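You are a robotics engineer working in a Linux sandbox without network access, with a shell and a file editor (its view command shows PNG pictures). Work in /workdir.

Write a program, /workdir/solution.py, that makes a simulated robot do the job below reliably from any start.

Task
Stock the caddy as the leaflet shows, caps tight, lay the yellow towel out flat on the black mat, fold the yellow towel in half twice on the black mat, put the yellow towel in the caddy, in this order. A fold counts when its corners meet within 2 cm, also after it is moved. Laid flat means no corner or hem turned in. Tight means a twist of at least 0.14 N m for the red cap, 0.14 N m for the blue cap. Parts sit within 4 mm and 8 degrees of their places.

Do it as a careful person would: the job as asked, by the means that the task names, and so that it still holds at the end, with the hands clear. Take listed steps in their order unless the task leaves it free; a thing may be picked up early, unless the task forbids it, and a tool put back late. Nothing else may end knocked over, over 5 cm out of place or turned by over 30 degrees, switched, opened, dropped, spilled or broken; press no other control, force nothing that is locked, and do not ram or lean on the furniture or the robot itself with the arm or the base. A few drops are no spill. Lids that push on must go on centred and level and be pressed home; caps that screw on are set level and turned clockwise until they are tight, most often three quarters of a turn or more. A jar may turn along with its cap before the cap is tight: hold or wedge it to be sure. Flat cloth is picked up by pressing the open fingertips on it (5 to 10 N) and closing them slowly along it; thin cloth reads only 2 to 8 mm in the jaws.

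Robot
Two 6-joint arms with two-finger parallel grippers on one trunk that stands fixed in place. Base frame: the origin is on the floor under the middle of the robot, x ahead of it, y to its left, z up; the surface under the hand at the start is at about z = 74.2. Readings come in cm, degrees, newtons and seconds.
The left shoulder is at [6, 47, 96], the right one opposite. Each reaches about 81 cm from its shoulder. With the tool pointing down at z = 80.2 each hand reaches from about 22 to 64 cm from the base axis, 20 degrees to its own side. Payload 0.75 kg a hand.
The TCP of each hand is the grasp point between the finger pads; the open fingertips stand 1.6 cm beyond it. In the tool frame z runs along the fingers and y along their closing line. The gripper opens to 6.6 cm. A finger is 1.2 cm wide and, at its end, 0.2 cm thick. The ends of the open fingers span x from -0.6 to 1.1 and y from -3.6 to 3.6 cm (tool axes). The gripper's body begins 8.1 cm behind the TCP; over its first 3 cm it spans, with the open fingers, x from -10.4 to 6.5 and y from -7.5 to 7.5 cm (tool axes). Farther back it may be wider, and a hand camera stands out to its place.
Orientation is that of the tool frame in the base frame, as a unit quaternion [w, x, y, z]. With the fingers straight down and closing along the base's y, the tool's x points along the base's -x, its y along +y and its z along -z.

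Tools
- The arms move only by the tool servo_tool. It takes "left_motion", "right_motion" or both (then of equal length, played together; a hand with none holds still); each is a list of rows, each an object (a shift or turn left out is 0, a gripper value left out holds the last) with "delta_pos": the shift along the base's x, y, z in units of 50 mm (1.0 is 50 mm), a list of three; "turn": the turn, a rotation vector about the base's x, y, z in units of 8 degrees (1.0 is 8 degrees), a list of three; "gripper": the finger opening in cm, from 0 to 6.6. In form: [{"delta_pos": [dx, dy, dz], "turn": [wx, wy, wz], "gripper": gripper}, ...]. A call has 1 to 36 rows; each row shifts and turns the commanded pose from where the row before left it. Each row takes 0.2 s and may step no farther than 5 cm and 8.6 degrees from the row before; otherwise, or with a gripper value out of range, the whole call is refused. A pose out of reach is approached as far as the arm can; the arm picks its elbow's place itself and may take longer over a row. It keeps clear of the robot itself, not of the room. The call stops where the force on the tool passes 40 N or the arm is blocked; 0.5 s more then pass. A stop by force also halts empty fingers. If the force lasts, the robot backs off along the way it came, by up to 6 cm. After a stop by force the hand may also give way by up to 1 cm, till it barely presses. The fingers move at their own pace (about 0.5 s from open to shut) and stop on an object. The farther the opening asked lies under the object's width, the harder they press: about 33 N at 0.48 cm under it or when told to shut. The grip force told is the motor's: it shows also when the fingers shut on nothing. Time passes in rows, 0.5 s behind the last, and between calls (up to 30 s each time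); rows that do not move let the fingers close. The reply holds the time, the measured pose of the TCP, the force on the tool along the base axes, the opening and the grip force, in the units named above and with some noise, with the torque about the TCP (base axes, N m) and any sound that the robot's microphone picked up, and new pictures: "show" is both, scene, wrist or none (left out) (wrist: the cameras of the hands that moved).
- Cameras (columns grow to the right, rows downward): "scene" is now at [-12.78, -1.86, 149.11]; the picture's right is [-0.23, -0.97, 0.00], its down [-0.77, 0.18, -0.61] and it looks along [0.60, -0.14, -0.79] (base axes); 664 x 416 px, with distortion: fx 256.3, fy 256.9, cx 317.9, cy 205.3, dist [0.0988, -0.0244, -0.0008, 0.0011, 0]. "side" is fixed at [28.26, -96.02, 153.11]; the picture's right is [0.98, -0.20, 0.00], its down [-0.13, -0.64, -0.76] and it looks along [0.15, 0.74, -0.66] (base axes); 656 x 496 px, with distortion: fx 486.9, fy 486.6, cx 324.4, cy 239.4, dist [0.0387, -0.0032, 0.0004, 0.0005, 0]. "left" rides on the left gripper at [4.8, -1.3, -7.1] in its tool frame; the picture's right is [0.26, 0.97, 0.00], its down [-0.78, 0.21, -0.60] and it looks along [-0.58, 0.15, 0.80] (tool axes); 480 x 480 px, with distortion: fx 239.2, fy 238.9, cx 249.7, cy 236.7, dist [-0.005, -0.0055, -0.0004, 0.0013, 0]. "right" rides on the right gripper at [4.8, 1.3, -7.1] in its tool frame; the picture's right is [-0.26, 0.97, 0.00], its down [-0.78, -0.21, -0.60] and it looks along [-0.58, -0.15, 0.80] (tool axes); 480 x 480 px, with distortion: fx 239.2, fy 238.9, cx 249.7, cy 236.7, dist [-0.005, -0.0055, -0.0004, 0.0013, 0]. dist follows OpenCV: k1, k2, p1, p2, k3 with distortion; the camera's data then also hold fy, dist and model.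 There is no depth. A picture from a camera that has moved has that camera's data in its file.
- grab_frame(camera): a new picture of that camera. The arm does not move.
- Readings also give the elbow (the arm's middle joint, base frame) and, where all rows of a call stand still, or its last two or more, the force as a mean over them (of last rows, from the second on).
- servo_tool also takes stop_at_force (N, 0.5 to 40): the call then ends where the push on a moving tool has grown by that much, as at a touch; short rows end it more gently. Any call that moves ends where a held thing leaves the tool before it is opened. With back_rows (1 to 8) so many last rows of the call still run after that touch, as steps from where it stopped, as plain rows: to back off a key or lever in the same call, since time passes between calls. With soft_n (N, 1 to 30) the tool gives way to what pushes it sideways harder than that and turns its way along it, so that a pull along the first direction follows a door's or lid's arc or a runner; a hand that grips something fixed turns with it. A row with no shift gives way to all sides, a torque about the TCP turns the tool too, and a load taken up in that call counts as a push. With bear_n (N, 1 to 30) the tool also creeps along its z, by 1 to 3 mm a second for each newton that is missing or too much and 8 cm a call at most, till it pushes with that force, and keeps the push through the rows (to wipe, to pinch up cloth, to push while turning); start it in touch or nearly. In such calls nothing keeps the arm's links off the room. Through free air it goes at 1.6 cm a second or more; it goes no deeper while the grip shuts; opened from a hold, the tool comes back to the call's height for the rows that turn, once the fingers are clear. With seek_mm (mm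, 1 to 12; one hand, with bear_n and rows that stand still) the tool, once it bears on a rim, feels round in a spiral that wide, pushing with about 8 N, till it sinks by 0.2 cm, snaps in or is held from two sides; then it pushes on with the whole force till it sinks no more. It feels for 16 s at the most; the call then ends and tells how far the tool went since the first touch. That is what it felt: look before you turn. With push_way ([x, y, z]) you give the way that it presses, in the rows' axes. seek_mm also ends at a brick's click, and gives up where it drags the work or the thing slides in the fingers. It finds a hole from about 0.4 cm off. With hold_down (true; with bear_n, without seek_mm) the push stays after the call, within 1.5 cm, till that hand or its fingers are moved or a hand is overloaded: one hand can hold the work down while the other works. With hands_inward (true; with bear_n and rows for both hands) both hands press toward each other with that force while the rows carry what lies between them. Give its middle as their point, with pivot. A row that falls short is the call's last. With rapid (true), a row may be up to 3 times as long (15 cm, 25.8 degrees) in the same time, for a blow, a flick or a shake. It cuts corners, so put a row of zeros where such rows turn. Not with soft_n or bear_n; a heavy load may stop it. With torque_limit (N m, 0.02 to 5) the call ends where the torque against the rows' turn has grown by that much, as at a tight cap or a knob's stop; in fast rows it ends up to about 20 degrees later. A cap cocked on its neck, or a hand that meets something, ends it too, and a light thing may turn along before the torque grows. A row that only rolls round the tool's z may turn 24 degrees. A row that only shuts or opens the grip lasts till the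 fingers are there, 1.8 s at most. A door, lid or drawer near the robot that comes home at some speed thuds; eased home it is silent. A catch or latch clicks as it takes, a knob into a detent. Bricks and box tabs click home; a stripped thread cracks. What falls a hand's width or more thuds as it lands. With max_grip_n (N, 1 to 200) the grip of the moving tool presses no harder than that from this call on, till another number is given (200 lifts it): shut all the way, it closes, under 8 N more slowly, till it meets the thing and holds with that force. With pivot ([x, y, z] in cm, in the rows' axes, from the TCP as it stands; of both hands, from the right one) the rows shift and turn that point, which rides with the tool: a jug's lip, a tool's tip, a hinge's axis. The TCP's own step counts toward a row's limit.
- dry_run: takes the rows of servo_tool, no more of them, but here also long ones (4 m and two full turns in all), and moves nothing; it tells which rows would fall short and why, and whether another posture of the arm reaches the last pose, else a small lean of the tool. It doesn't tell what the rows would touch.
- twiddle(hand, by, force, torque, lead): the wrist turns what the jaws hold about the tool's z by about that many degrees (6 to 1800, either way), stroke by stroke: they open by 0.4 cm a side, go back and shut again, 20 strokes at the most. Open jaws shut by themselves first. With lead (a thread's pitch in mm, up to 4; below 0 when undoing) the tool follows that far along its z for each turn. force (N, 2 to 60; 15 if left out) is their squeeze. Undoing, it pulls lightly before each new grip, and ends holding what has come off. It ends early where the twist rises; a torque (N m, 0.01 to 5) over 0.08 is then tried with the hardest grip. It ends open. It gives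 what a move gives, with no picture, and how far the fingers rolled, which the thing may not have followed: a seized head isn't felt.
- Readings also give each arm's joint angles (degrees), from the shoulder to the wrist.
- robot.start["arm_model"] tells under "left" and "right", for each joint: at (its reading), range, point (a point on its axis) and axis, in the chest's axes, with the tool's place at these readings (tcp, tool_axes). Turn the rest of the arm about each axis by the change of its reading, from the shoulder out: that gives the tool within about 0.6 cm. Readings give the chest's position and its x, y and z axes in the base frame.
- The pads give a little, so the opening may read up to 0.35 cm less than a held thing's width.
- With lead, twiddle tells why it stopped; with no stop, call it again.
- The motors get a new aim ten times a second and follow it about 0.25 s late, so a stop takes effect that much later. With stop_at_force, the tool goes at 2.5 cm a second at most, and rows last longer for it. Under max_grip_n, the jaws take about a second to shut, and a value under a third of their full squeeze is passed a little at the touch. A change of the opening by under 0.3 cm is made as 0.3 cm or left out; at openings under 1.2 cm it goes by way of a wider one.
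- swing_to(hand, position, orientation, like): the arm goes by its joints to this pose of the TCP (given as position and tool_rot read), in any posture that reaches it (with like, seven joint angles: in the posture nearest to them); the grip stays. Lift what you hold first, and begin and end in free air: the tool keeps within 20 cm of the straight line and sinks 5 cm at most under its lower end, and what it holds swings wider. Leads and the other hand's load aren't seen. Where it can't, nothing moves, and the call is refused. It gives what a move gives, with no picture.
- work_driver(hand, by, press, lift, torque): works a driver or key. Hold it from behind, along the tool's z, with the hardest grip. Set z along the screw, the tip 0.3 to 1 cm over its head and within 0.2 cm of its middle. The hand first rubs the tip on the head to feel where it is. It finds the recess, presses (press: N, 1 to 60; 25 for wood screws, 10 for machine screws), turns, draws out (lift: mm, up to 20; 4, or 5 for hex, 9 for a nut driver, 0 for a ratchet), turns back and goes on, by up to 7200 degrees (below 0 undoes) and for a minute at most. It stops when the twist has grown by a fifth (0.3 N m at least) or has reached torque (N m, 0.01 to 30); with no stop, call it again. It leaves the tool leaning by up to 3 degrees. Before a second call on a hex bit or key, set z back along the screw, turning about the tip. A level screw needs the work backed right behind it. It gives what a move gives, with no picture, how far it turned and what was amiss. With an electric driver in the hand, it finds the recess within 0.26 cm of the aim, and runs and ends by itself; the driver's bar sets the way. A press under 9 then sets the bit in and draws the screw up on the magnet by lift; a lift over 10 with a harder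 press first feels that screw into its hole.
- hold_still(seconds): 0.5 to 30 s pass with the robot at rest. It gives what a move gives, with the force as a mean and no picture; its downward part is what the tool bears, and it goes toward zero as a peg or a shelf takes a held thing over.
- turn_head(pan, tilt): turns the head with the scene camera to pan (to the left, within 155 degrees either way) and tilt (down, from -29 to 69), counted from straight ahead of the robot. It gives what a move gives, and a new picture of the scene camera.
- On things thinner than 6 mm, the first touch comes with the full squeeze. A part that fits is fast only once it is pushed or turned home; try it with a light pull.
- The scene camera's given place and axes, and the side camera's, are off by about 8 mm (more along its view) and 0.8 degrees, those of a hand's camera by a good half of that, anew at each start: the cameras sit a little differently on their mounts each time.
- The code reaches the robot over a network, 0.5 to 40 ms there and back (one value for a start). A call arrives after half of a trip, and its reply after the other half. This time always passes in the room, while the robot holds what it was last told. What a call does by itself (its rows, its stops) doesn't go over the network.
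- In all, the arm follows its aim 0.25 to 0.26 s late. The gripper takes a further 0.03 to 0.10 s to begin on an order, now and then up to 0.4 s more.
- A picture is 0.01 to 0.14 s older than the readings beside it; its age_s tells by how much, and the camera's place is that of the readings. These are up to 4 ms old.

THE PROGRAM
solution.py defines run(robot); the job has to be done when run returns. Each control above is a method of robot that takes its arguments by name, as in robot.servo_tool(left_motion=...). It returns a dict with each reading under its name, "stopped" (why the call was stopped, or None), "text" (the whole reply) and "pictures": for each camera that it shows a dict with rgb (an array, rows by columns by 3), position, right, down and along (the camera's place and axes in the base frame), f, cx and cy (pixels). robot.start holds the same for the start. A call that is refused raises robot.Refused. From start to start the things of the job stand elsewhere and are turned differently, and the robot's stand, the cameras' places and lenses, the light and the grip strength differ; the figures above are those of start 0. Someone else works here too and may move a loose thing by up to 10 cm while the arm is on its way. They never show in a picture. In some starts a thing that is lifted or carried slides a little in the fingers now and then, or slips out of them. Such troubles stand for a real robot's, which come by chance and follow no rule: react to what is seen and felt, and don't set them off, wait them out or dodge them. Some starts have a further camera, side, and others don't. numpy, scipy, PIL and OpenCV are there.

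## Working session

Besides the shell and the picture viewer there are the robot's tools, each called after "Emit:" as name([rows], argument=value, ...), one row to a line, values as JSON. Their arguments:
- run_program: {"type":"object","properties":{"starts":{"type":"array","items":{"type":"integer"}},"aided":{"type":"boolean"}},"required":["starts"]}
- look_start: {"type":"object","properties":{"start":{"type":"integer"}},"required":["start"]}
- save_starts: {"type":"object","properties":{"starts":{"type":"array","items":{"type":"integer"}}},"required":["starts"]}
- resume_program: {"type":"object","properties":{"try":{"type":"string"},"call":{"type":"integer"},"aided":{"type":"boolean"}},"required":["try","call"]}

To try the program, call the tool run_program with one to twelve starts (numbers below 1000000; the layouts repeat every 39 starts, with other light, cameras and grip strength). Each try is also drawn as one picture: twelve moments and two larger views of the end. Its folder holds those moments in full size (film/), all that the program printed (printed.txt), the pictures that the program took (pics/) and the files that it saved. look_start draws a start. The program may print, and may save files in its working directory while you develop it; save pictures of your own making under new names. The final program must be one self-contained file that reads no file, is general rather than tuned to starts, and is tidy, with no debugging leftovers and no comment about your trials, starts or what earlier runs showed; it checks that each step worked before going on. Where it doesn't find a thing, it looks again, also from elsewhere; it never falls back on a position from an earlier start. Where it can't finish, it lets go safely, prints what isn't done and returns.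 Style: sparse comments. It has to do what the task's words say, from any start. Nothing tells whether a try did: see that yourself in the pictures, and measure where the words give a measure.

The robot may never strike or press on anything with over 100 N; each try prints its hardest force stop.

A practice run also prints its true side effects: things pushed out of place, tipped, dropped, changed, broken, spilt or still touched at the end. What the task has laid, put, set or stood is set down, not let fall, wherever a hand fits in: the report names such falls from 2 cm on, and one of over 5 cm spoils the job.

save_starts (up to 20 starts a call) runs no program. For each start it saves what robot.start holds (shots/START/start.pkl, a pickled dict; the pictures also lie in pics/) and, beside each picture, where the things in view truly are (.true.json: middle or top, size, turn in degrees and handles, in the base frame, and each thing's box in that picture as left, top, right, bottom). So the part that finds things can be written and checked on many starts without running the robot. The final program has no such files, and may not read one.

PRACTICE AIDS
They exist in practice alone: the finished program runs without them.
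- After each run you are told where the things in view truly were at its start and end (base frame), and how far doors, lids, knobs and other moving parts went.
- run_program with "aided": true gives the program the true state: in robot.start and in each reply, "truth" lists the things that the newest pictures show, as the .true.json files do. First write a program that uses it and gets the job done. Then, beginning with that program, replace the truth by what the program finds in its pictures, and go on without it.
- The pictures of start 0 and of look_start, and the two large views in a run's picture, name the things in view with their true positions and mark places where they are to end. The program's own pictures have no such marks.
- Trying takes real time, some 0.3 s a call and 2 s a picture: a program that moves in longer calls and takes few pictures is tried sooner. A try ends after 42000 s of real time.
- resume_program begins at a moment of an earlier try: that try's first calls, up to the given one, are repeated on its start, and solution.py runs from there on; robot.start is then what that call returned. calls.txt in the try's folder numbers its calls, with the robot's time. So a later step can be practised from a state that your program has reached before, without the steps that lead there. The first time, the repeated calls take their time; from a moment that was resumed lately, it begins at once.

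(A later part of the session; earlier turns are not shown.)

```bash
cd /workdir && ls src dev | head -200 && wc -l src/*
```

```text
dev:
base0.py
build.sh
cal.py
cal2.py
cam.py
capturn.py
cl0.py
cloth_v1.py
cloth_v10.py
cloth_v11.py
cloth_v2.py
cloth_v3.py
cloth_v4.py
cloth_v5.py
cloth_v6.py
cloth_v7.py
cloth_v8.py
cloth_v9.py
cr.py
e1.py
e10.py
e11.py
e12.py
e13.py
e14.py
e15.py
e16.py
e17.py
e18.py
e19.py
e19_.py
e2.py
e20.py
e20_.py
e21.py
e21_.py
e3.py
e4.py
e5.py
e6.py
e7.py
e8.py
e9.py
ed.py
exp2.py
exp3.py
fing.py
foot.py
fz.py
geo.py
lg.py
lib.py
m_cap.py
mk.py
mk2.py
mke.py
mock.py
mont.py
moved.py
parts_v038.py
res.sh
sol_036.py
stages.py
stiff.py
sv.py
t1.py
t10.py
t11.py
t12.py
t2.py
t20.py
t3.py
t37.py
t4.py
t40.py
t41.py
t5.py
t50.py
t51.py
t52.py
t53.py
t54.py
t55.py
t56.py
t57.py
t58.py
t6.py
t60.py
t61.py
t7.py
t8.py
t9.py
table.py
tm.py
top.py
trace.py
tx.py
wv.py
x2.py

src:
10_base.py
20_vision.py
30_rig.py
40_parts.py
50_cloth.py
90_main.py
  132 src/10_base.py
  308 src/20_vision.py
  241 src/30_rig.py
  314 src/40_parts.py
  680 src/50_cloth.py
   30 src/90_main.py
 1705 total
```

```bash
cd /workdir && cat src/50_cloth.py
```

```text
# ---------------------------------------------------------------- the towel

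TOWEL = 32.0
CLOTH = MAT_TOP + 0.2
NIPPED, CLOSEST = 0.06, 23.0
LAYER = 0.125
TABLETOP = Chart((16, -72), (76, 58), 0.25)


class Shape:
    """The towel's outline, seen from above."""

    def __init__(self, chart, contour):
        self.cell = chart.cell
        self.rim = np.column_stack([chart.low + contour[:, 0, ::-1] * chart.cell, np.full(len(contour), CLOTH)])
        self.inside = chart.xy[cv2.drawContours(np.zeros(chart.xy.shape[:2], np.uint8), [contour], 0, 1, -1) > 0]
        self.area, self.middle = len(self.inside) * chart.cell ** 2, at_height(self.inside.mean(0), CLOTH)

    def around(self, point, radius=3.5):
        """The bearing into the cloth from a point of its rim, and the angle that it fills there."""
        near = self.inside[np.linalg.norm(self.inside - point[:2], axis=1) < radius]
        return bearing(near.mean(0) - point[:2]), 360 * len(near) * self.cell ** 2 / (math.pi * radius ** 2)

    def closest(self, point):
        return at_height(self.inside[np.linalg.norm(self.inside - point[:2], axis=1).argmin()], CLOTH)

    def entry(self, point, way):
        """Where the line through `point` along the bearing `way` enters the cloth."""
        offsets = self.rim - point
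        aside = abs(offsets @ heading(way + 90))
        depths = offsets[aside < aside.min() + 0.6] @ heading(way)
        return point + np.median(depths[depths < depths.min() + 1.5]) * heading(way)

    def squared(self, point, way, back=3.0):
        """Where the two edges cross that meet near `point`; a corner itself may be curled."""
        for side in (1, -1, 1):
            along, across = way + 45 * side, way - 45 * side
            point = point + (self.entry(point + back * heading(across), along) - point) @ heading(along) * heading(along)
        return point

    def straddled(self, tip, way, width):
        """The middle of the deepest line across a tip on which the cloth is narrower than `width`."""
        along, across = np.array([heading(way)[:2], heading(way + 90)[:2]]) @ (self.inside - tip[:2]).T
        for depth in np.arange(4.0, 1.6, -0.1):
            band = across[along < depth]
            if np.ptp(band) < width:
                break
        return tip + depth * heading(way) + (band.min() + band.max()) / 2 * heading(way + 90)

    def tip(self, way, near=None, within=4.0):
        """The point of the rim that lies farthest back against the bearing `way`."""
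        depth = self.rim @ heading(way)
        if near is not None:
            depth = depth + 3 * np.maximum(np.linalg.norm(self.rim - near, axis=1) - within, 0)
        return self.rim[depth.argmin()]

    def corners(self):
        """Near right, far right, far left and near left, and the bearing of the sides that run ahead."""
        ahead = wrap(cv2.minAreaRect(self.rim[:, :2].astype(np.float32))[2], 90)
        return [self.tip(ahead + 45 + 90 * k) for k in range(4)], ahead

    def stray(self, corners):
        """How far the rim strays from the quadrilateral."""
        polygon = np.array(corners, np.float32)[:, :2].copy()
        return max(abs(cv2.pointPolygonTest(polygon, (float(x), float(y)), True)) for x, y, _ in self.rim)


def spot_towel(view, chart=TABLETOP):
    hue = chart.lay(view, view.share["yellow"], CLOTH) > 0.5
    if hue.sum() * chart.cell ** 2 < 3:
        return None
    paint = chart.lay(view, view.field["yellow"], CLOTH)
    mask = (hue & (paint > 0.3 * np.median(paint[hue]))).astype(np.uint8)
    return Shape(chart, max(cv2.findContours(mask, cv2.RETR_EXTERNAL, cv2.CHAIN_APPROX_NONE)[0], key=cv2.contourArea))


class Hold:
    """A pinch at a point of the rim: at a "tip", a "square" corner or an "edge". `way` leads from there into the cloth.

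    The inner finger stands `depth` in along the bearing `into`; the outer one pushes the rim up against it."""

    def __init__(self, point, way, kind="tip", into=None, depth=2.8, aside=0.0, yaw=None, layers=1, lean=6):
        self.point, self.way, self.kind, self.lean = point, way, kind, lean
        self.into = way if into is None else into
        self.yaw = self.into + 90 if yaw is None else yaw
        self.grip, self.opening, self.step = depth * heading(self.into) + aside, depth + 0.9, layers * LAYER
        self.force, self.skew = 7 if layers == 1 else 9, 0.0

    def deepen(self):
        self.grip, self.opening, self.step = self.grip + 0.6 * heading(self.into), self.opening + 0.8, self.step + 0.12

    def dip(self, opening):
        """The tilt that has the outer finger on the mat while the inner one stands on the layers."""
        return min(math.degrees(self.step / opening), 12) - self.skew

    def middle(self):
        return self.point + self.grip - self.opening / 2 * heading(self.into)

    def standing(self, arm):
        return arm.standing(self.middle() - 0.2 * UP, self.yaw, self.lean, self.into, self.dip(self.opening))

    def pose(self, arm):
        pose = self.standing(arm)[0]
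        if pose is None:
            raise Failure(f"the {arm.name} hand can't reach the towel")
        return pose

    def find(self, view, within=3.5):
        shape = spot_towel(view, Chart(self.point - within - 6, self.point + within + 6, 0.1))
        if shape is None:
            raise Failure("the towel is not where it was")
        point = shape.entry(self.point, self.way) if self.kind == "edge" else shape.tip(self.way, self.point, within)
        if self.kind == "square":
            point = min(shape.squared(point, self.way), point, key=lambda one: span(one, point) > 2)
        if self.kind == "stack":
            self.grip = shape.straddled(point, self.way, self.opening - 0.7) - 0.85 * heading(self.way) - point
        if span(point, self.point) > within + 2:
            raise Failure("the towel is not where it was")
        note("find", self.kind, point, point - self.point, wrap(shape.around(point)[0] - self.way), shape.around(point)[1], self.grip)  #dbg
        self.point = point


class Tuck(Hold):
    """A pinch that closes across the way into the cloth, and gathers all layers into a ridge.

    At a "stack" of corners both fingers stand on the mat; a "heap" is taken wherever the fingers come down."""

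    def __init__(self, point, way, kind, depth, opening, layers=1, lean=6):
        super().__init__(point, way, kind, way + 90, yaw=way, layers=layers, lean=lean)
        self.grip, self.opening, self.step = depth * heading(way), opening, 0.0

    def deepen(self):
        self.grip, self.opening = self.grip + 0.5 * heading(self.way), min(self.opening + 0.8, WIDE_OPEN)

    def middle(self):
        return self.point + self.grip

    def find(self, view, within=3.5):
        if self.kind != "heap":
            super().find(view, within)


class Stroke(namedtuple("Stroke", "corner way distance")):
    """One finger holds the cloth `distance` behind a corner; the other wipes the corner out along the bearing `way`."""

    def pose(self, arm):
        point = self.corner - self.distance * heading(self.way) - 0.2 * UP
        pose, cost = arm.standing(point, self.way - 90 * arm.side, into=self.way, dip=1.5)
        return pose if cost < 45 else None


def fingertips(arm):
    return arm.pose.at(TIP)


class Folder:
    def __init__(self, rig, mat):
        self.rig, self.mat = rig, mat
        self.near = mat.p[0] - MAT_SIZE[0] / 2
        self.held, self.slants, self.tried = {}, {}, []
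        self.layered, self.bay = False, None

    def holding(self, arm, point, turn):
        return arm.facing(point, 0, turn, TIP, self.slants.get(arm, 0 * UP))

    def survey(self):
        shape = self.rig.search(spot_towel, "towel")
        report("survey", shape)  #dbg
        return shape

    def glance(self):
        shape = spot_towel(self.rig.overview())
        if shape is None:
            raise Failure("the towel is not in sight")
        report("glance", shape)  #dbg
        return shape

    def sweep(self, ways, dips, width, force, steps):
        """Bears down and takes the jaws to `width`, while the finger on the side that `ways` points to stands still."""
        rig, left = self.rig, steps
        while left > 0:
            rows = {}
            for arm, way in ways.items():
                side = arm.pose.R[:, 1] * np.sign(arm.pose.R[:, 1] @ heading(way))
                roll = np.cross(side, UP) * np.clip(dips[arm] - math.degrees(side[2]), -8, 8) / steps
                side = at_height(side, 0)
                widths = np.linspace(arm.width, max(width, 1.3), left + 1).tolist() + [0.0] * (width == 0)
                shift, out = side * (arm.width - width) / 2, heading(arm.outward(arm.read.p))
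                slack = at_height(arm.read.p - arm.aim.p + 0.15 * unit(shift) + 0.4 * out * np.clip(2 * unit(shift) @ out, -1, 1), 0)
                rows[arm] = [{"delta_pos": (slack / 5).tolist()}, {"delta_pos": [0, 0, 0]}] + [
                    {"delta_pos": (side * (before - after) / 10).tolist(), "turn": (roll / 8 * (after > 0)).tolist(), "gripper": after}
                    for before, after in zip(widths, widths[1:])] + [{"gripper": width}]
                arm.aim = arm.aim.nudged(np.r_[slack + shift, left * roll])
            was = {arm: fingertips(arm) + arm.width / 2 * heading(way) for arm, way in ways.items()}  #dbg
            reply = rig.play(rows, bear_n=force, push_way=DOWN, max_grip_n=200)
            note("sweep", *(arm.width for arm in ways), "anchor slid", *(fingertips(arm) + arm.width / 2 * heading(way) - was[arm] for arm, way in ways.items()), (reply["stopped"] or "")[:60])  #dbg
            left = left - 1 if reply["stopped"] and any(abs(arm.width - width) > 0.9 for arm in ways) else 0

    def gather(self, arms, force):
        for _ in range(3):
            if self.rig.jaws(arms, 0, 0, bear_n=force, push_way=DOWN, max_grip_n=200)["stopped"] is None:
                return

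    def touch(self, goals, force):
        self.rig.steer({arm: goal.raised(3) for arm, goal in goals.items()}, step=2.0)
        self.rig.descend(goals, 1.4, 0.5)
        self.rig.press(goals, force, 4)
        note("pressed", *(arm.pose.to(goal)[:3] for arm, goal in goals.items()), *(fingertips(arm) for arm in goals))  #dbg

    def level(self, arm, hold, aside):
        """Feels on the bare mat, `aside` of a hold, how far the line of the fingertips is tilted unknown to the motors."""
        heights = []
        for dip in (4, -4, 4, -4):
            pose = arm.standing(hold.middle() + aside - 0.1 * UP, hold.yaw, hold.lean, hold.into, dip)[0]
            if pose is None:
                return
            if not heights:
                self.rig.travel({arm: pose.raised(5)}, 84, grip=WIDE_OPEN)
            self.touch({arm: pose}, 7)
            heights.append(fingertips(arm)[2] - abs(arm.pose.R[2, 1]) * arm.width / 2)
        self.rig.move({arm: [arm.pose.raised(6)]}, step=2.0)
        hold.skew = np.clip(math.degrees(np.mean(np.diff(heights) * (-1, 1, -1)) / arm.width), -2.5, 2.5)
        note("level", vec(*heights), hold.skew)  #dbg

    def pinch(self, holds):
        rig, missing, force = self.rig, dict(holds), max(hold.force for hold in holds.values())
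        self.slants = {arm: slant for arm, slant in self.slants.items() if arm in self.held}
        for _ in range(3):
            rig.travel({arm: hold.pose(arm).raised(7) for arm, hold in missing.items()}, 88, grip=WIDE_OPEN)
            for arm, hold in missing.items():
                hold.find(rig.look(arm))
            rig.play({arm: [{"gripper": hold.opening}] for arm, hold in missing.items()})
            self.touch({arm: hold.pose(arm) for arm, hold in missing.items()}, force)
            grips = {arm: hold.grip + at_height(fingertips(arm) - hold.middle(), 0) for arm, hold in missing.items()}
            if any(isinstance(hold, Tuck) for hold in missing.values()):
                self.gather(missing, force)
            else:
                self.sweep({arm: hold.into for arm, hold in missing.items()}, {arm: hold.dip(2.0) for arm, hold in missing.items()}, 0, force - 1, 3)
            for arm in missing: snap(rig, arm, "shut")  #dbg
            lifted = {arm: [arm.pose.raised(3)] for arm in missing}
            for _ in range(2):
                with suppress(Failure):
                    rig.move(lifted, step=0.8)
                    break
            for arm, hold in list(missing.items()):
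                note("grip", grips[arm], arm.width, LOG[-1]["reply"][arm.name + "_finger_force"])  #dbg
                if NIPPED < arm.width < 1.4:
                    missing.pop(arm).grip = grips[arm]
                    self.held[arm] = fingertips(arm), wrap(bearing(arm.pose.R[:, 1]) - 90 - arm.outward(hold.point))
                else:
                    hold.deepen()
            if not missing:
                return
        raise Failure("the towel doesn't come into the fingers")

    def iron(self, strokes):
        goals = {arm: stroke.pose(arm) for arm, stroke in strokes.items()}
        self.rig.travel({arm: goal.raised(5) for arm, goal in goals.items()}, 82, grip=0)
        self.touch(goals, 2)
        for arm in goals: snap(self.rig, arm, "anchored")  #dbg
        self.sweep({arm: stroke.way + 180 for arm, stroke in strokes.items()}, dict.fromkeys(goals, -1.5), WIDE_OPEN, 2, 7)
        for arm in goals: snap(self.rig, arm, "swept")  #dbg
        self.rig.move({arm: [arm.pose.raised(7)] for arm in goals}, step=2.0)
        for arm in goals: snap(self.rig, arm, "ironed")  #dbg

    def lead(self, ways, step=3.0):
        """Leads the fingertips that hold the towel along straight legs, given as (point, yaw)."""
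        paths = {arm: [] for arm in ways}
        for stops in zip(*ways.values()):
            excess = sum(heading(arm.outward(point)) * max(norm(point - arm.shoulder) - FULL_REACH, 0)
                         for arm, (point, _) in zip(ways, stops))
            stops = [(point - excess, yaw) for point, yaw in stops]
            turns = {arm: self.held[arm][1] if yaw is None else np.clip(wrap(yaw - arm.outward(point)), -150, 150)
                     for arm, (point, yaw) in zip(ways, stops)}
            count = max(1, *(math.ceil(max(norm(point - self.held[arm][0]) / step, abs(turns[arm] - self.held[arm][1]) / 40))
                             for arm, (point, _) in zip(ways, stops)))
            for arm, (point, _) in zip(ways, stops):
                (start, was), turn = self.held[arm], turns[arm]
                paths[arm] += [self.holding(arm, start + (point - start) * k, was + (turn - was) * k)
                               for k in np.arange(1, count + 1) / count]
                self.held[arm] = point, turn
        self.rig.move(paths, step=4.9)
        note("led", *(fingertips(arm) for arm in ways), *(arm.width for arm in self.held))  #dbg
        if not all(NIPPED < arm.width < 1.4 for arm in self.held):
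            raise Failure("the towel is not in the fingers")

    def release(self, *arms, at=None, rise=0.4, lift=7.0, opening=2.2):
< truncated lines 288-435 >
...  self.pinch({other: self.beside(other, shape, tail)})
        start, way = vec(self.near + 5, 7 * other.side, CLOTH), -12 * other.side
        self.hang(start, way, 0.8 * TOWEL, shape.middle, square=False)
        self.lay(start, way, 0.8 * TOWEL, 4)
        self.release(other)
        rig.park(other)
        shape = self.glance()
        corner = shape.tip(way)
        note("second", corner, *shape.around(corner), norm(corner - fingertips(arm)))  #dbg
        if not CLOSEST < norm(corner - fingertips(arm)) < TOWEL + 5:
            raise Failure("the towel doesn't open")
        way = shape.around(corner)[0]
        self.pinch({other: Hold(corner, way, yaw=way - 90 * other.side)})
        self.lay_away(shape.middle)

    def hems(self, corners, ahead, yaws):
        return {arm: Hold(corner, ahead - 45 * arm.side, "square", ahead, 2.2, 1.2 * heading(ahead - 90 * arm.side), ahead + yaw)
                for arm, corner, yaw in zip(self.rig.arms, (corners[3], corners[0]), yaws)}

    def on_mat(self, corners):
        return all((abs(self.mat.local(corner)[:2]) < vec(*MAT_SIZE) / 2 + 0.4).all() for corner in corners)

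    def inspect(self, corners):
        """For each hand's (corner, bearing into the cloth): where the corner belongs, and the cloth's nearest point."""
        self.rig.travel({arm: arm.facing(corner + 3 * heading(way), 0, 30 * arm.side, vec(1, 0, 15))
                         for arm, (corner, way) in corners.items()}, 88, grip=WIDE_OPEN)
        found = {}
        for arm, (corner, way) in corners.items():
            shape = spot_towel(self.rig.look(arm), Chart(corner - 13, corner + 13, 0.1))
            if shape is None:
                raise Failure("the towel is not where it was")
            ideal = shape.squared(corner, way, 5.5)
            nearest = shape.rim[np.linalg.norm(shape.rim - ideal, axis=1).argmin()]
            found[arm] = ideal, nearest if (nearest - ideal) @ heading(way) > 0 else ideal
            note("inspect", arm.name, ideal, span(*found[arm]), shape.around(shape.tip(way, ideal), 2.5)[1], towel())  #dbg
        return found

    def tidy(self, corners, ahead):
        """Wipes out the corners that are turned in; gives by how much the far ones and the near ones still are."""
        worst = []
        for pair in ((2, 1), (3, 0)):
            ways = {arm: ahead + 45 + 90 * k for arm, k in zip(self.rig.arms, pair)}
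            found, strokes = self.inspect({arm: (corners[k], ways[arm]) for arm, k in zip(ways, pair)}), {}
            for arm, (ideal, nearest) in found.items():
                gap, way = span(ideal, nearest), ways[arm] + 180
                stroke = Stroke(ideal, way + np.clip(wrap(bearing(ideal - nearest) - way), -20, 20), max(2 * gap + 1.2, 3.5))
                if 0.8 < gap < 4 and stroke.pose(arm):
                    strokes[arm] = stroke
            if strokes:
                self.iron(strokes)
                found.update(self.inspect({arm: (stroke.corner, ways[arm]) for arm, stroke in strokes.items()}))
            worst.append(max(span(*points) for points in found.values()))
        return worst

    def state(self):
        shape = self.survey()
        corners, ahead = shape.corners()
        sides = vec(*(span(corners[k - 1], corners[k]) for k in range(4)))
        note("state", shape.area, ahead, sides, shape.stray(corners), self.on_mat(corners), clock(), *(corner[:2] for corner in corners))  #dbg
        return shape, corners, ahead, sides

    def flatten(self):
        """Gives the corners and the bearing of the towel, once it lies flat on the mat."""
        lays, y = 0, np.clip(-8, self.mat.p[1] - 3, self.mat.p[1] + 3)
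        for rounds_left in range(OPT["rounds"], -1, -1):
            try:
                shape, corners, ahead, sides = self.state()
                far = near = 0
                opened = min(sides) > TOWEL - 6 and shape.area > 0.92 * TOWEL ** 2 and shape.stray(corners) < 3
                if opened:
                    far, near = self.tidy(corners, ahead)
                    shape, corners, ahead, sides = self.state()
                smooth = min(sides) > TOWEL - 2 and shape.stray(corners) < 1.6 and shape.area > 1.03 * TOWEL ** 2
                note("judged", opened, smooth, far, near)  #dbg
                if opened and clock() > OPT["late"]: smooth, far, near = True, 0, 0; note("LATE")  #dbg
                if opened and smooth and max(far, near) < 1 and self.on_mat(corners) and abs(ahead) < 12:
                    return corners, ahead
                if not rounds_left:
                    break
                if clock() > OPT["late"] + 150: break  #dbg
                holds = self.hems(corners, ahead, (-90, 90))
                reached = all(hold.standing(arm)[1] < 60 for arm, hold in holds.items())
                lays += 1
                if sides[0] < CLOSEST + 1 or shape.area < 0.7 * TOWEL ** 2 or not reached or lays > (7 if opened else 3):
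                    lays = 0
                    self.spread(shape)
                elif near > 1.2 or (max(far, near) > 1 and self.on_mat(corners)) or sides[0] < TOWEL - 3:
                    self.pinch({arm: Hold(hold.point, hold.way, yaw=hold.way - 90 * arm.side, depth=2.4) for arm, hold in holds.items()})
                    self.lay_away(shape.middle)
                else:
                    self.pinch(holds)
                    self.lay_out(shape.middle, y)
            except Failure as failure:
                note("FAIL", failure)  #dbg
                self.drop()
        raise Failure("the towel doesn't come to lie flat")

    def folded(self, sizes):
        """Gives the corners and the bearing of the towel, if it lies on the mat as a rectangle of these sides."""
        shape, corners, ahead, sides = self.state()
        if abs(sides - np.tile(sizes, 2)).max() > 4.5 or shape.stray(corners) > 3.2 or not self.on_mat(corners):
            raise Failure("the fold is not even")
        return corners, ahead

    def drape(self, holds, angle, line):
        """Hangs the towel and turns it by `angle`, draws its lower half onto the mat with the hem at `line`,
        and brings the held edge back onto that hem. So the held corners need not turn over."""
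        middle, turn, ways, marks = sum(hold.point for hold in holds.values()) / 2, rot(0, 0, angle), {}, {}
        for arm, hold in holds.items():
            was, ahead = heading(hold.into), heading(hold.into + angle)
            depth = hold.grip @ was
            length, offset = TOWEL + 1.4 - depth, hold.point + hold.grip - depth * was - middle
            start, end = middle + 14 * was, line - 7 * ahead
            legs = [(-7, length + 3)] * 3 + [(-6, length - 0.5), (3, length - 3), (11, length - 6.5), (22, 16.5),
                                             (20, 12), (15, 12), (7.5, 6)]
            ways[arm] = [(middle + offset + 6 * was + 14 * UP, hold.yaw)]
            ways[arm] += [(start + (end - start) * k + rot(0, 0, k * angle) @ offset + (length + 3) * UP, hold.yaw + k * angle)
                          for k in (0, 0.25, 0.5, 0.75)]
            ways[arm] += [(line + turn @ offset + by * ahead + height * UP, hold.yaw + angle) for by, height in legs]
            marks[arm] = Hold(line + vec(0.8, -2.6, 0) + turn @ (hold.point - middle), hold.way + angle, "square")
        self.lead({arm: stops[:8] for arm, stops in ways.items()}, 3.0)
        snap(self.rig, None, "hang")  #dbg
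        self.lead({arm: stops[8:13] for arm, stops in ways.items()}, 2.0)
        snap(self.rig, None, "drawn")  #dbg
        self.lead({arm: stops[13:] for arm, stops in ways.items()}, 2.0)
        snap(self.rig, None, "over")  #dbg
        for arm, mark in marks.items():
            mark.find(self.rig.look(arm), 4.5)
        one, other = (mark.point for mark in marks.values())
        first, second = (hold.point for hold in holds.values())
        turn = rot(0, 0, bearing(one - other) - bearing(first - second))
        ends = {arm: (one + other) / 2 + turn @ (hold.point + hold.grip - 0.3 * heading(hold.into) - middle) for arm, hold in holds.items()}
        note("ends", *ends.values())  #dbg
        self.lead({arm: [(at_height(end, CLOTH + 2.2), ways[arm][-1][1])] for arm, end in ends.items()}, 1.5)
        self.release(*holds, at=ends, rise=0.9, lift=5.0)
        return marks.values()

    def fold_once(self, corners, ahead):
        """Leaves a strip that runs ahead, with the corners on its right."""
        holds = self.hems(corners, ahead, (-90, -90))
        self.pinch(holds)
        self.layered = True
        line = vec(max(self.near + 20, 46.5), min(self.mat.p[1] + 4.3, -17), CLOTH)
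        near, far = self.drape(holds, 90 - ahead, line)
        self.rig.park(self.rig.left)
        self.iron({self.rig.right: Stroke(far.point - vec(0.8, 0, 0), -75, 4.2)})
        self.iron({self.rig.right: Stroke(near.point + vec(0.8, 0, 0), -105, 4.2)})

    def fold_again(self, corners, ahead):
        """Takes the near end of the strip over onto the far one. The hands work close together, so they lean apart."""
        rig, (left, right) = self.rig, self.rig.arms
        along, across = heading(ahead), heading(ahead + 90)
        holds = {right: Hold(corners[0], ahead + 45, "square", ahead, 3.3, 2.6 * across, ahead + 90, 2),
                 left: Hold(corners[3], ahead - 45, "tip", ahead, 2.4, -1.0 * across, ahead - 90, 2, 33)}
        self.level(right, holds[right], 4 * along - 6 * across)
        self.pinch({right: holds[right]})
        self.lead({right: [(at_height(self.held[right][0], CLOTH + 4), None)]})
        snap(self.rig, right, "lifted")  #dbg
        self.slants[right] = 34 * across
        self.lead({right: [(at_height(self.held[right][0], CLOTH + 3), ahead + 90)]})
        rig.steer({right: self.holding(right, *self.held[right])})
        snap(self.rig, right, "leant")  #dbg
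        self.pinch({left: holds[left]})
        self.slants[left] = -self.slants[right]
        apart = max((holds[left].point + holds[left].grip - self.held[right][0]) @ across - 1, 10.0)
        draw = (max(self.near + 5, 33) - np.mean(corners, 0)[0]) * along
        mark, spine = Hold(corners[1] + draw, ahead + 135, "square"), np.mean(corners, 0) + draw
        start = at_height(self.held[right][0] + ((spine - self.held[right][0]) @ along) * along, CLOTH)

        def over(point):
            return {left: [(point + apart * across, ahead - 90)], right: [(point, ahead + 90)]}

        for by, height in ((-10.5, 10.5), (-5, 12), (1, 12), (TOWEL / 2 - 6.5, 5.5)):
            self.lead(over(start + by * along + height * UP), 2.0)
            if height < 11: snap(self.rig, None, "over")  #dbg
        mark.find(rig.look(right))
        grip = holds[right].grip
        inset = (grip @ across + 0.2) * across - (grip @ along + 0.1) * along
        note("end", mark.point, grip, inset, apart)  #dbg
        self.lead(over(mark.point + inset + 3.5 * UP), 1.5)
        self.release(left, rise=1.6, lift=5.0)
        self.guide({left: fingertips(left) + vec(0, 10, 4)})
        rig.park(left)
        self.slants = {}
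        self.lead({right: [(mark.point + inset + 3 * UP, ahead + 90)]}, 1.5)
        self.release(right, at={right: mark.point + inset}, rise=1.3, lift=5.0)
        self.iron({right: Stroke(mark.point + 0.8 * across, ahead - 20, 4.6)})

    def left_behind(self, arm):
        """How much cloth lies on the mat on the outer side of a lifted tuck."""
        view, tip = self.rig.look(arm), fingertips(arm)
        view.hide(arm.pose.at(list(product((-1, 4.5), (-0.7, 0.7), (0, 2)))), 0)
        chart = Chart(tip - 9, tip + 9, 0.1)
        outside = (chart.xy - tip[:2]) @ arm.pose.R[:2, 0] > 0
        return chart.lay(view, view.share["yellow"], CLOTH)[outside].sum() * chart.cell ** 2

    def take_corners(self, arm, corner, way):
        """Lifts all four corners in one pinch, and gives the place where they lay."""
        hold = Tuck(corner, way, "stack", 3.5, WIDE_OPEN, 4, -3)
        self.level(arm, hold, -7.5 * heading(way))
        for _ in range(3):
            self.pinch({arm: hold})
            start = at_height(self.held[arm][0], CLOTH)
            self.lead({arm: [(start + heading(way) + 7 * UP, None)]}, 2.0)
            left = self.left_behind(arm)
            note("@peeled", left, towel())  #dbg
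            if left < 0.8:
                return start
            self.lead({arm: [(start + 2 * UP, None)]}, 2.0)
            self.release(arm, at={arm: start}, rise=0.6, opening=4.5)
        raise Failure("the lowest corner doesn't come into the fingers")

    def part(self, arm, point, way):
        """Sets the fingers astride a ridge that runs along `way`, and draws it flat."""
        goal = arm.standing(point, way, 0)[0]
        self.rig.travel({arm: goal.raised(6)}, 82, grip=1.8)
        self.touch({arm: goal}, 2)
        snap(self.rig, arm, "astride")  #dbg
        self.rig.jaws([arm], 3.0, 4.2, 5.4, WIDE_OPEN, WIDE_OPEN, bear_n=2, push_way=DOWN)
        snap(self.rig, arm, "parted")  #dbg
        self.rig.move({arm: [arm.pose.raised(7)]}, step=2.0)
        snap(self.rig, arm, "left")  #dbg

    def stow(self, corners, ahead, bay):
        """Carries the towel by all four corners at once, and lays it down along a diagonal of the bay."""
        arm, way, length, slope = self.rig.right, ahead + 135, 20.0, bay.R @ heading(-45)
        self.rig.travel({arm: arm.facing(np.mean(corners, 0), 0, 30 * arm.side, vec(2, 0, 18))}, 88, grip=WIDE_OPEN); snap(self.rig, arm, "packet")  #dbg
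        start, self.bay = self.take_corners(arm, corners[1], way), bay
        yaw = arm.outward(start) + self.held[arm][1] + wrap(bearing(-slope) - way)
        self.lead({arm: [(start + 7 * heading(way) + (length + 7) * UP, None)]}, 2.0)
        snap(self.rig, None, "aloft")  #dbg
        self.lead({arm: [(bay.p - 11 * slope + (length + 7) * UP, yaw)] + [(bay.p - 11 * slope + (length + 2) * UP, yaw)] * 2}, 2.0)
        snap(self.rig, None, "hang")  #dbg
        self.lead({arm: [(bay.p + by * slope + height * UP, yaw)
                         for by, height in ((-10, length), (-3.5, length - 2.5), (2.5, length - 7), (6, 6), (7, 2.5))]}, 1.5)
        self.release(arm, rise=0.8, opening=4.5)
        steps = [lambda: self.part(arm, bay.p + 5.5 * slope + 0.5 * UP, bearing(-slope)),
                 lambda: self.iron({arm: Stroke(bay.p + 9 * slope + 0.7 * UP, bearing(slope), 5.0)})]
        for step in steps[::OPT["order"]]:
            step()
        self.rig.travel({arm: arm.facing(bay.p + 2 * slope, 0, 30 * arm.side, vec(2, 0, 20))}, 88, grip=WIDE_OPEN); snap(self.rig, arm, "bay")  #dbg
        shape = self.survey()
        note("stowed", shape.area, bay.local(shape.middle), abs(bay.local(shape.rim)[:, :2]).max())  #dbg
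        if abs(bay.local(shape.middle)[:2]).max() > 5 or shape.area < 0.14 * TOWEL ** 2:
            raise Failure("the towel doesn't lie in the caddy")
        if clock() < OPT["again"]: self.spread(shape); self.survey()  #dbg
```

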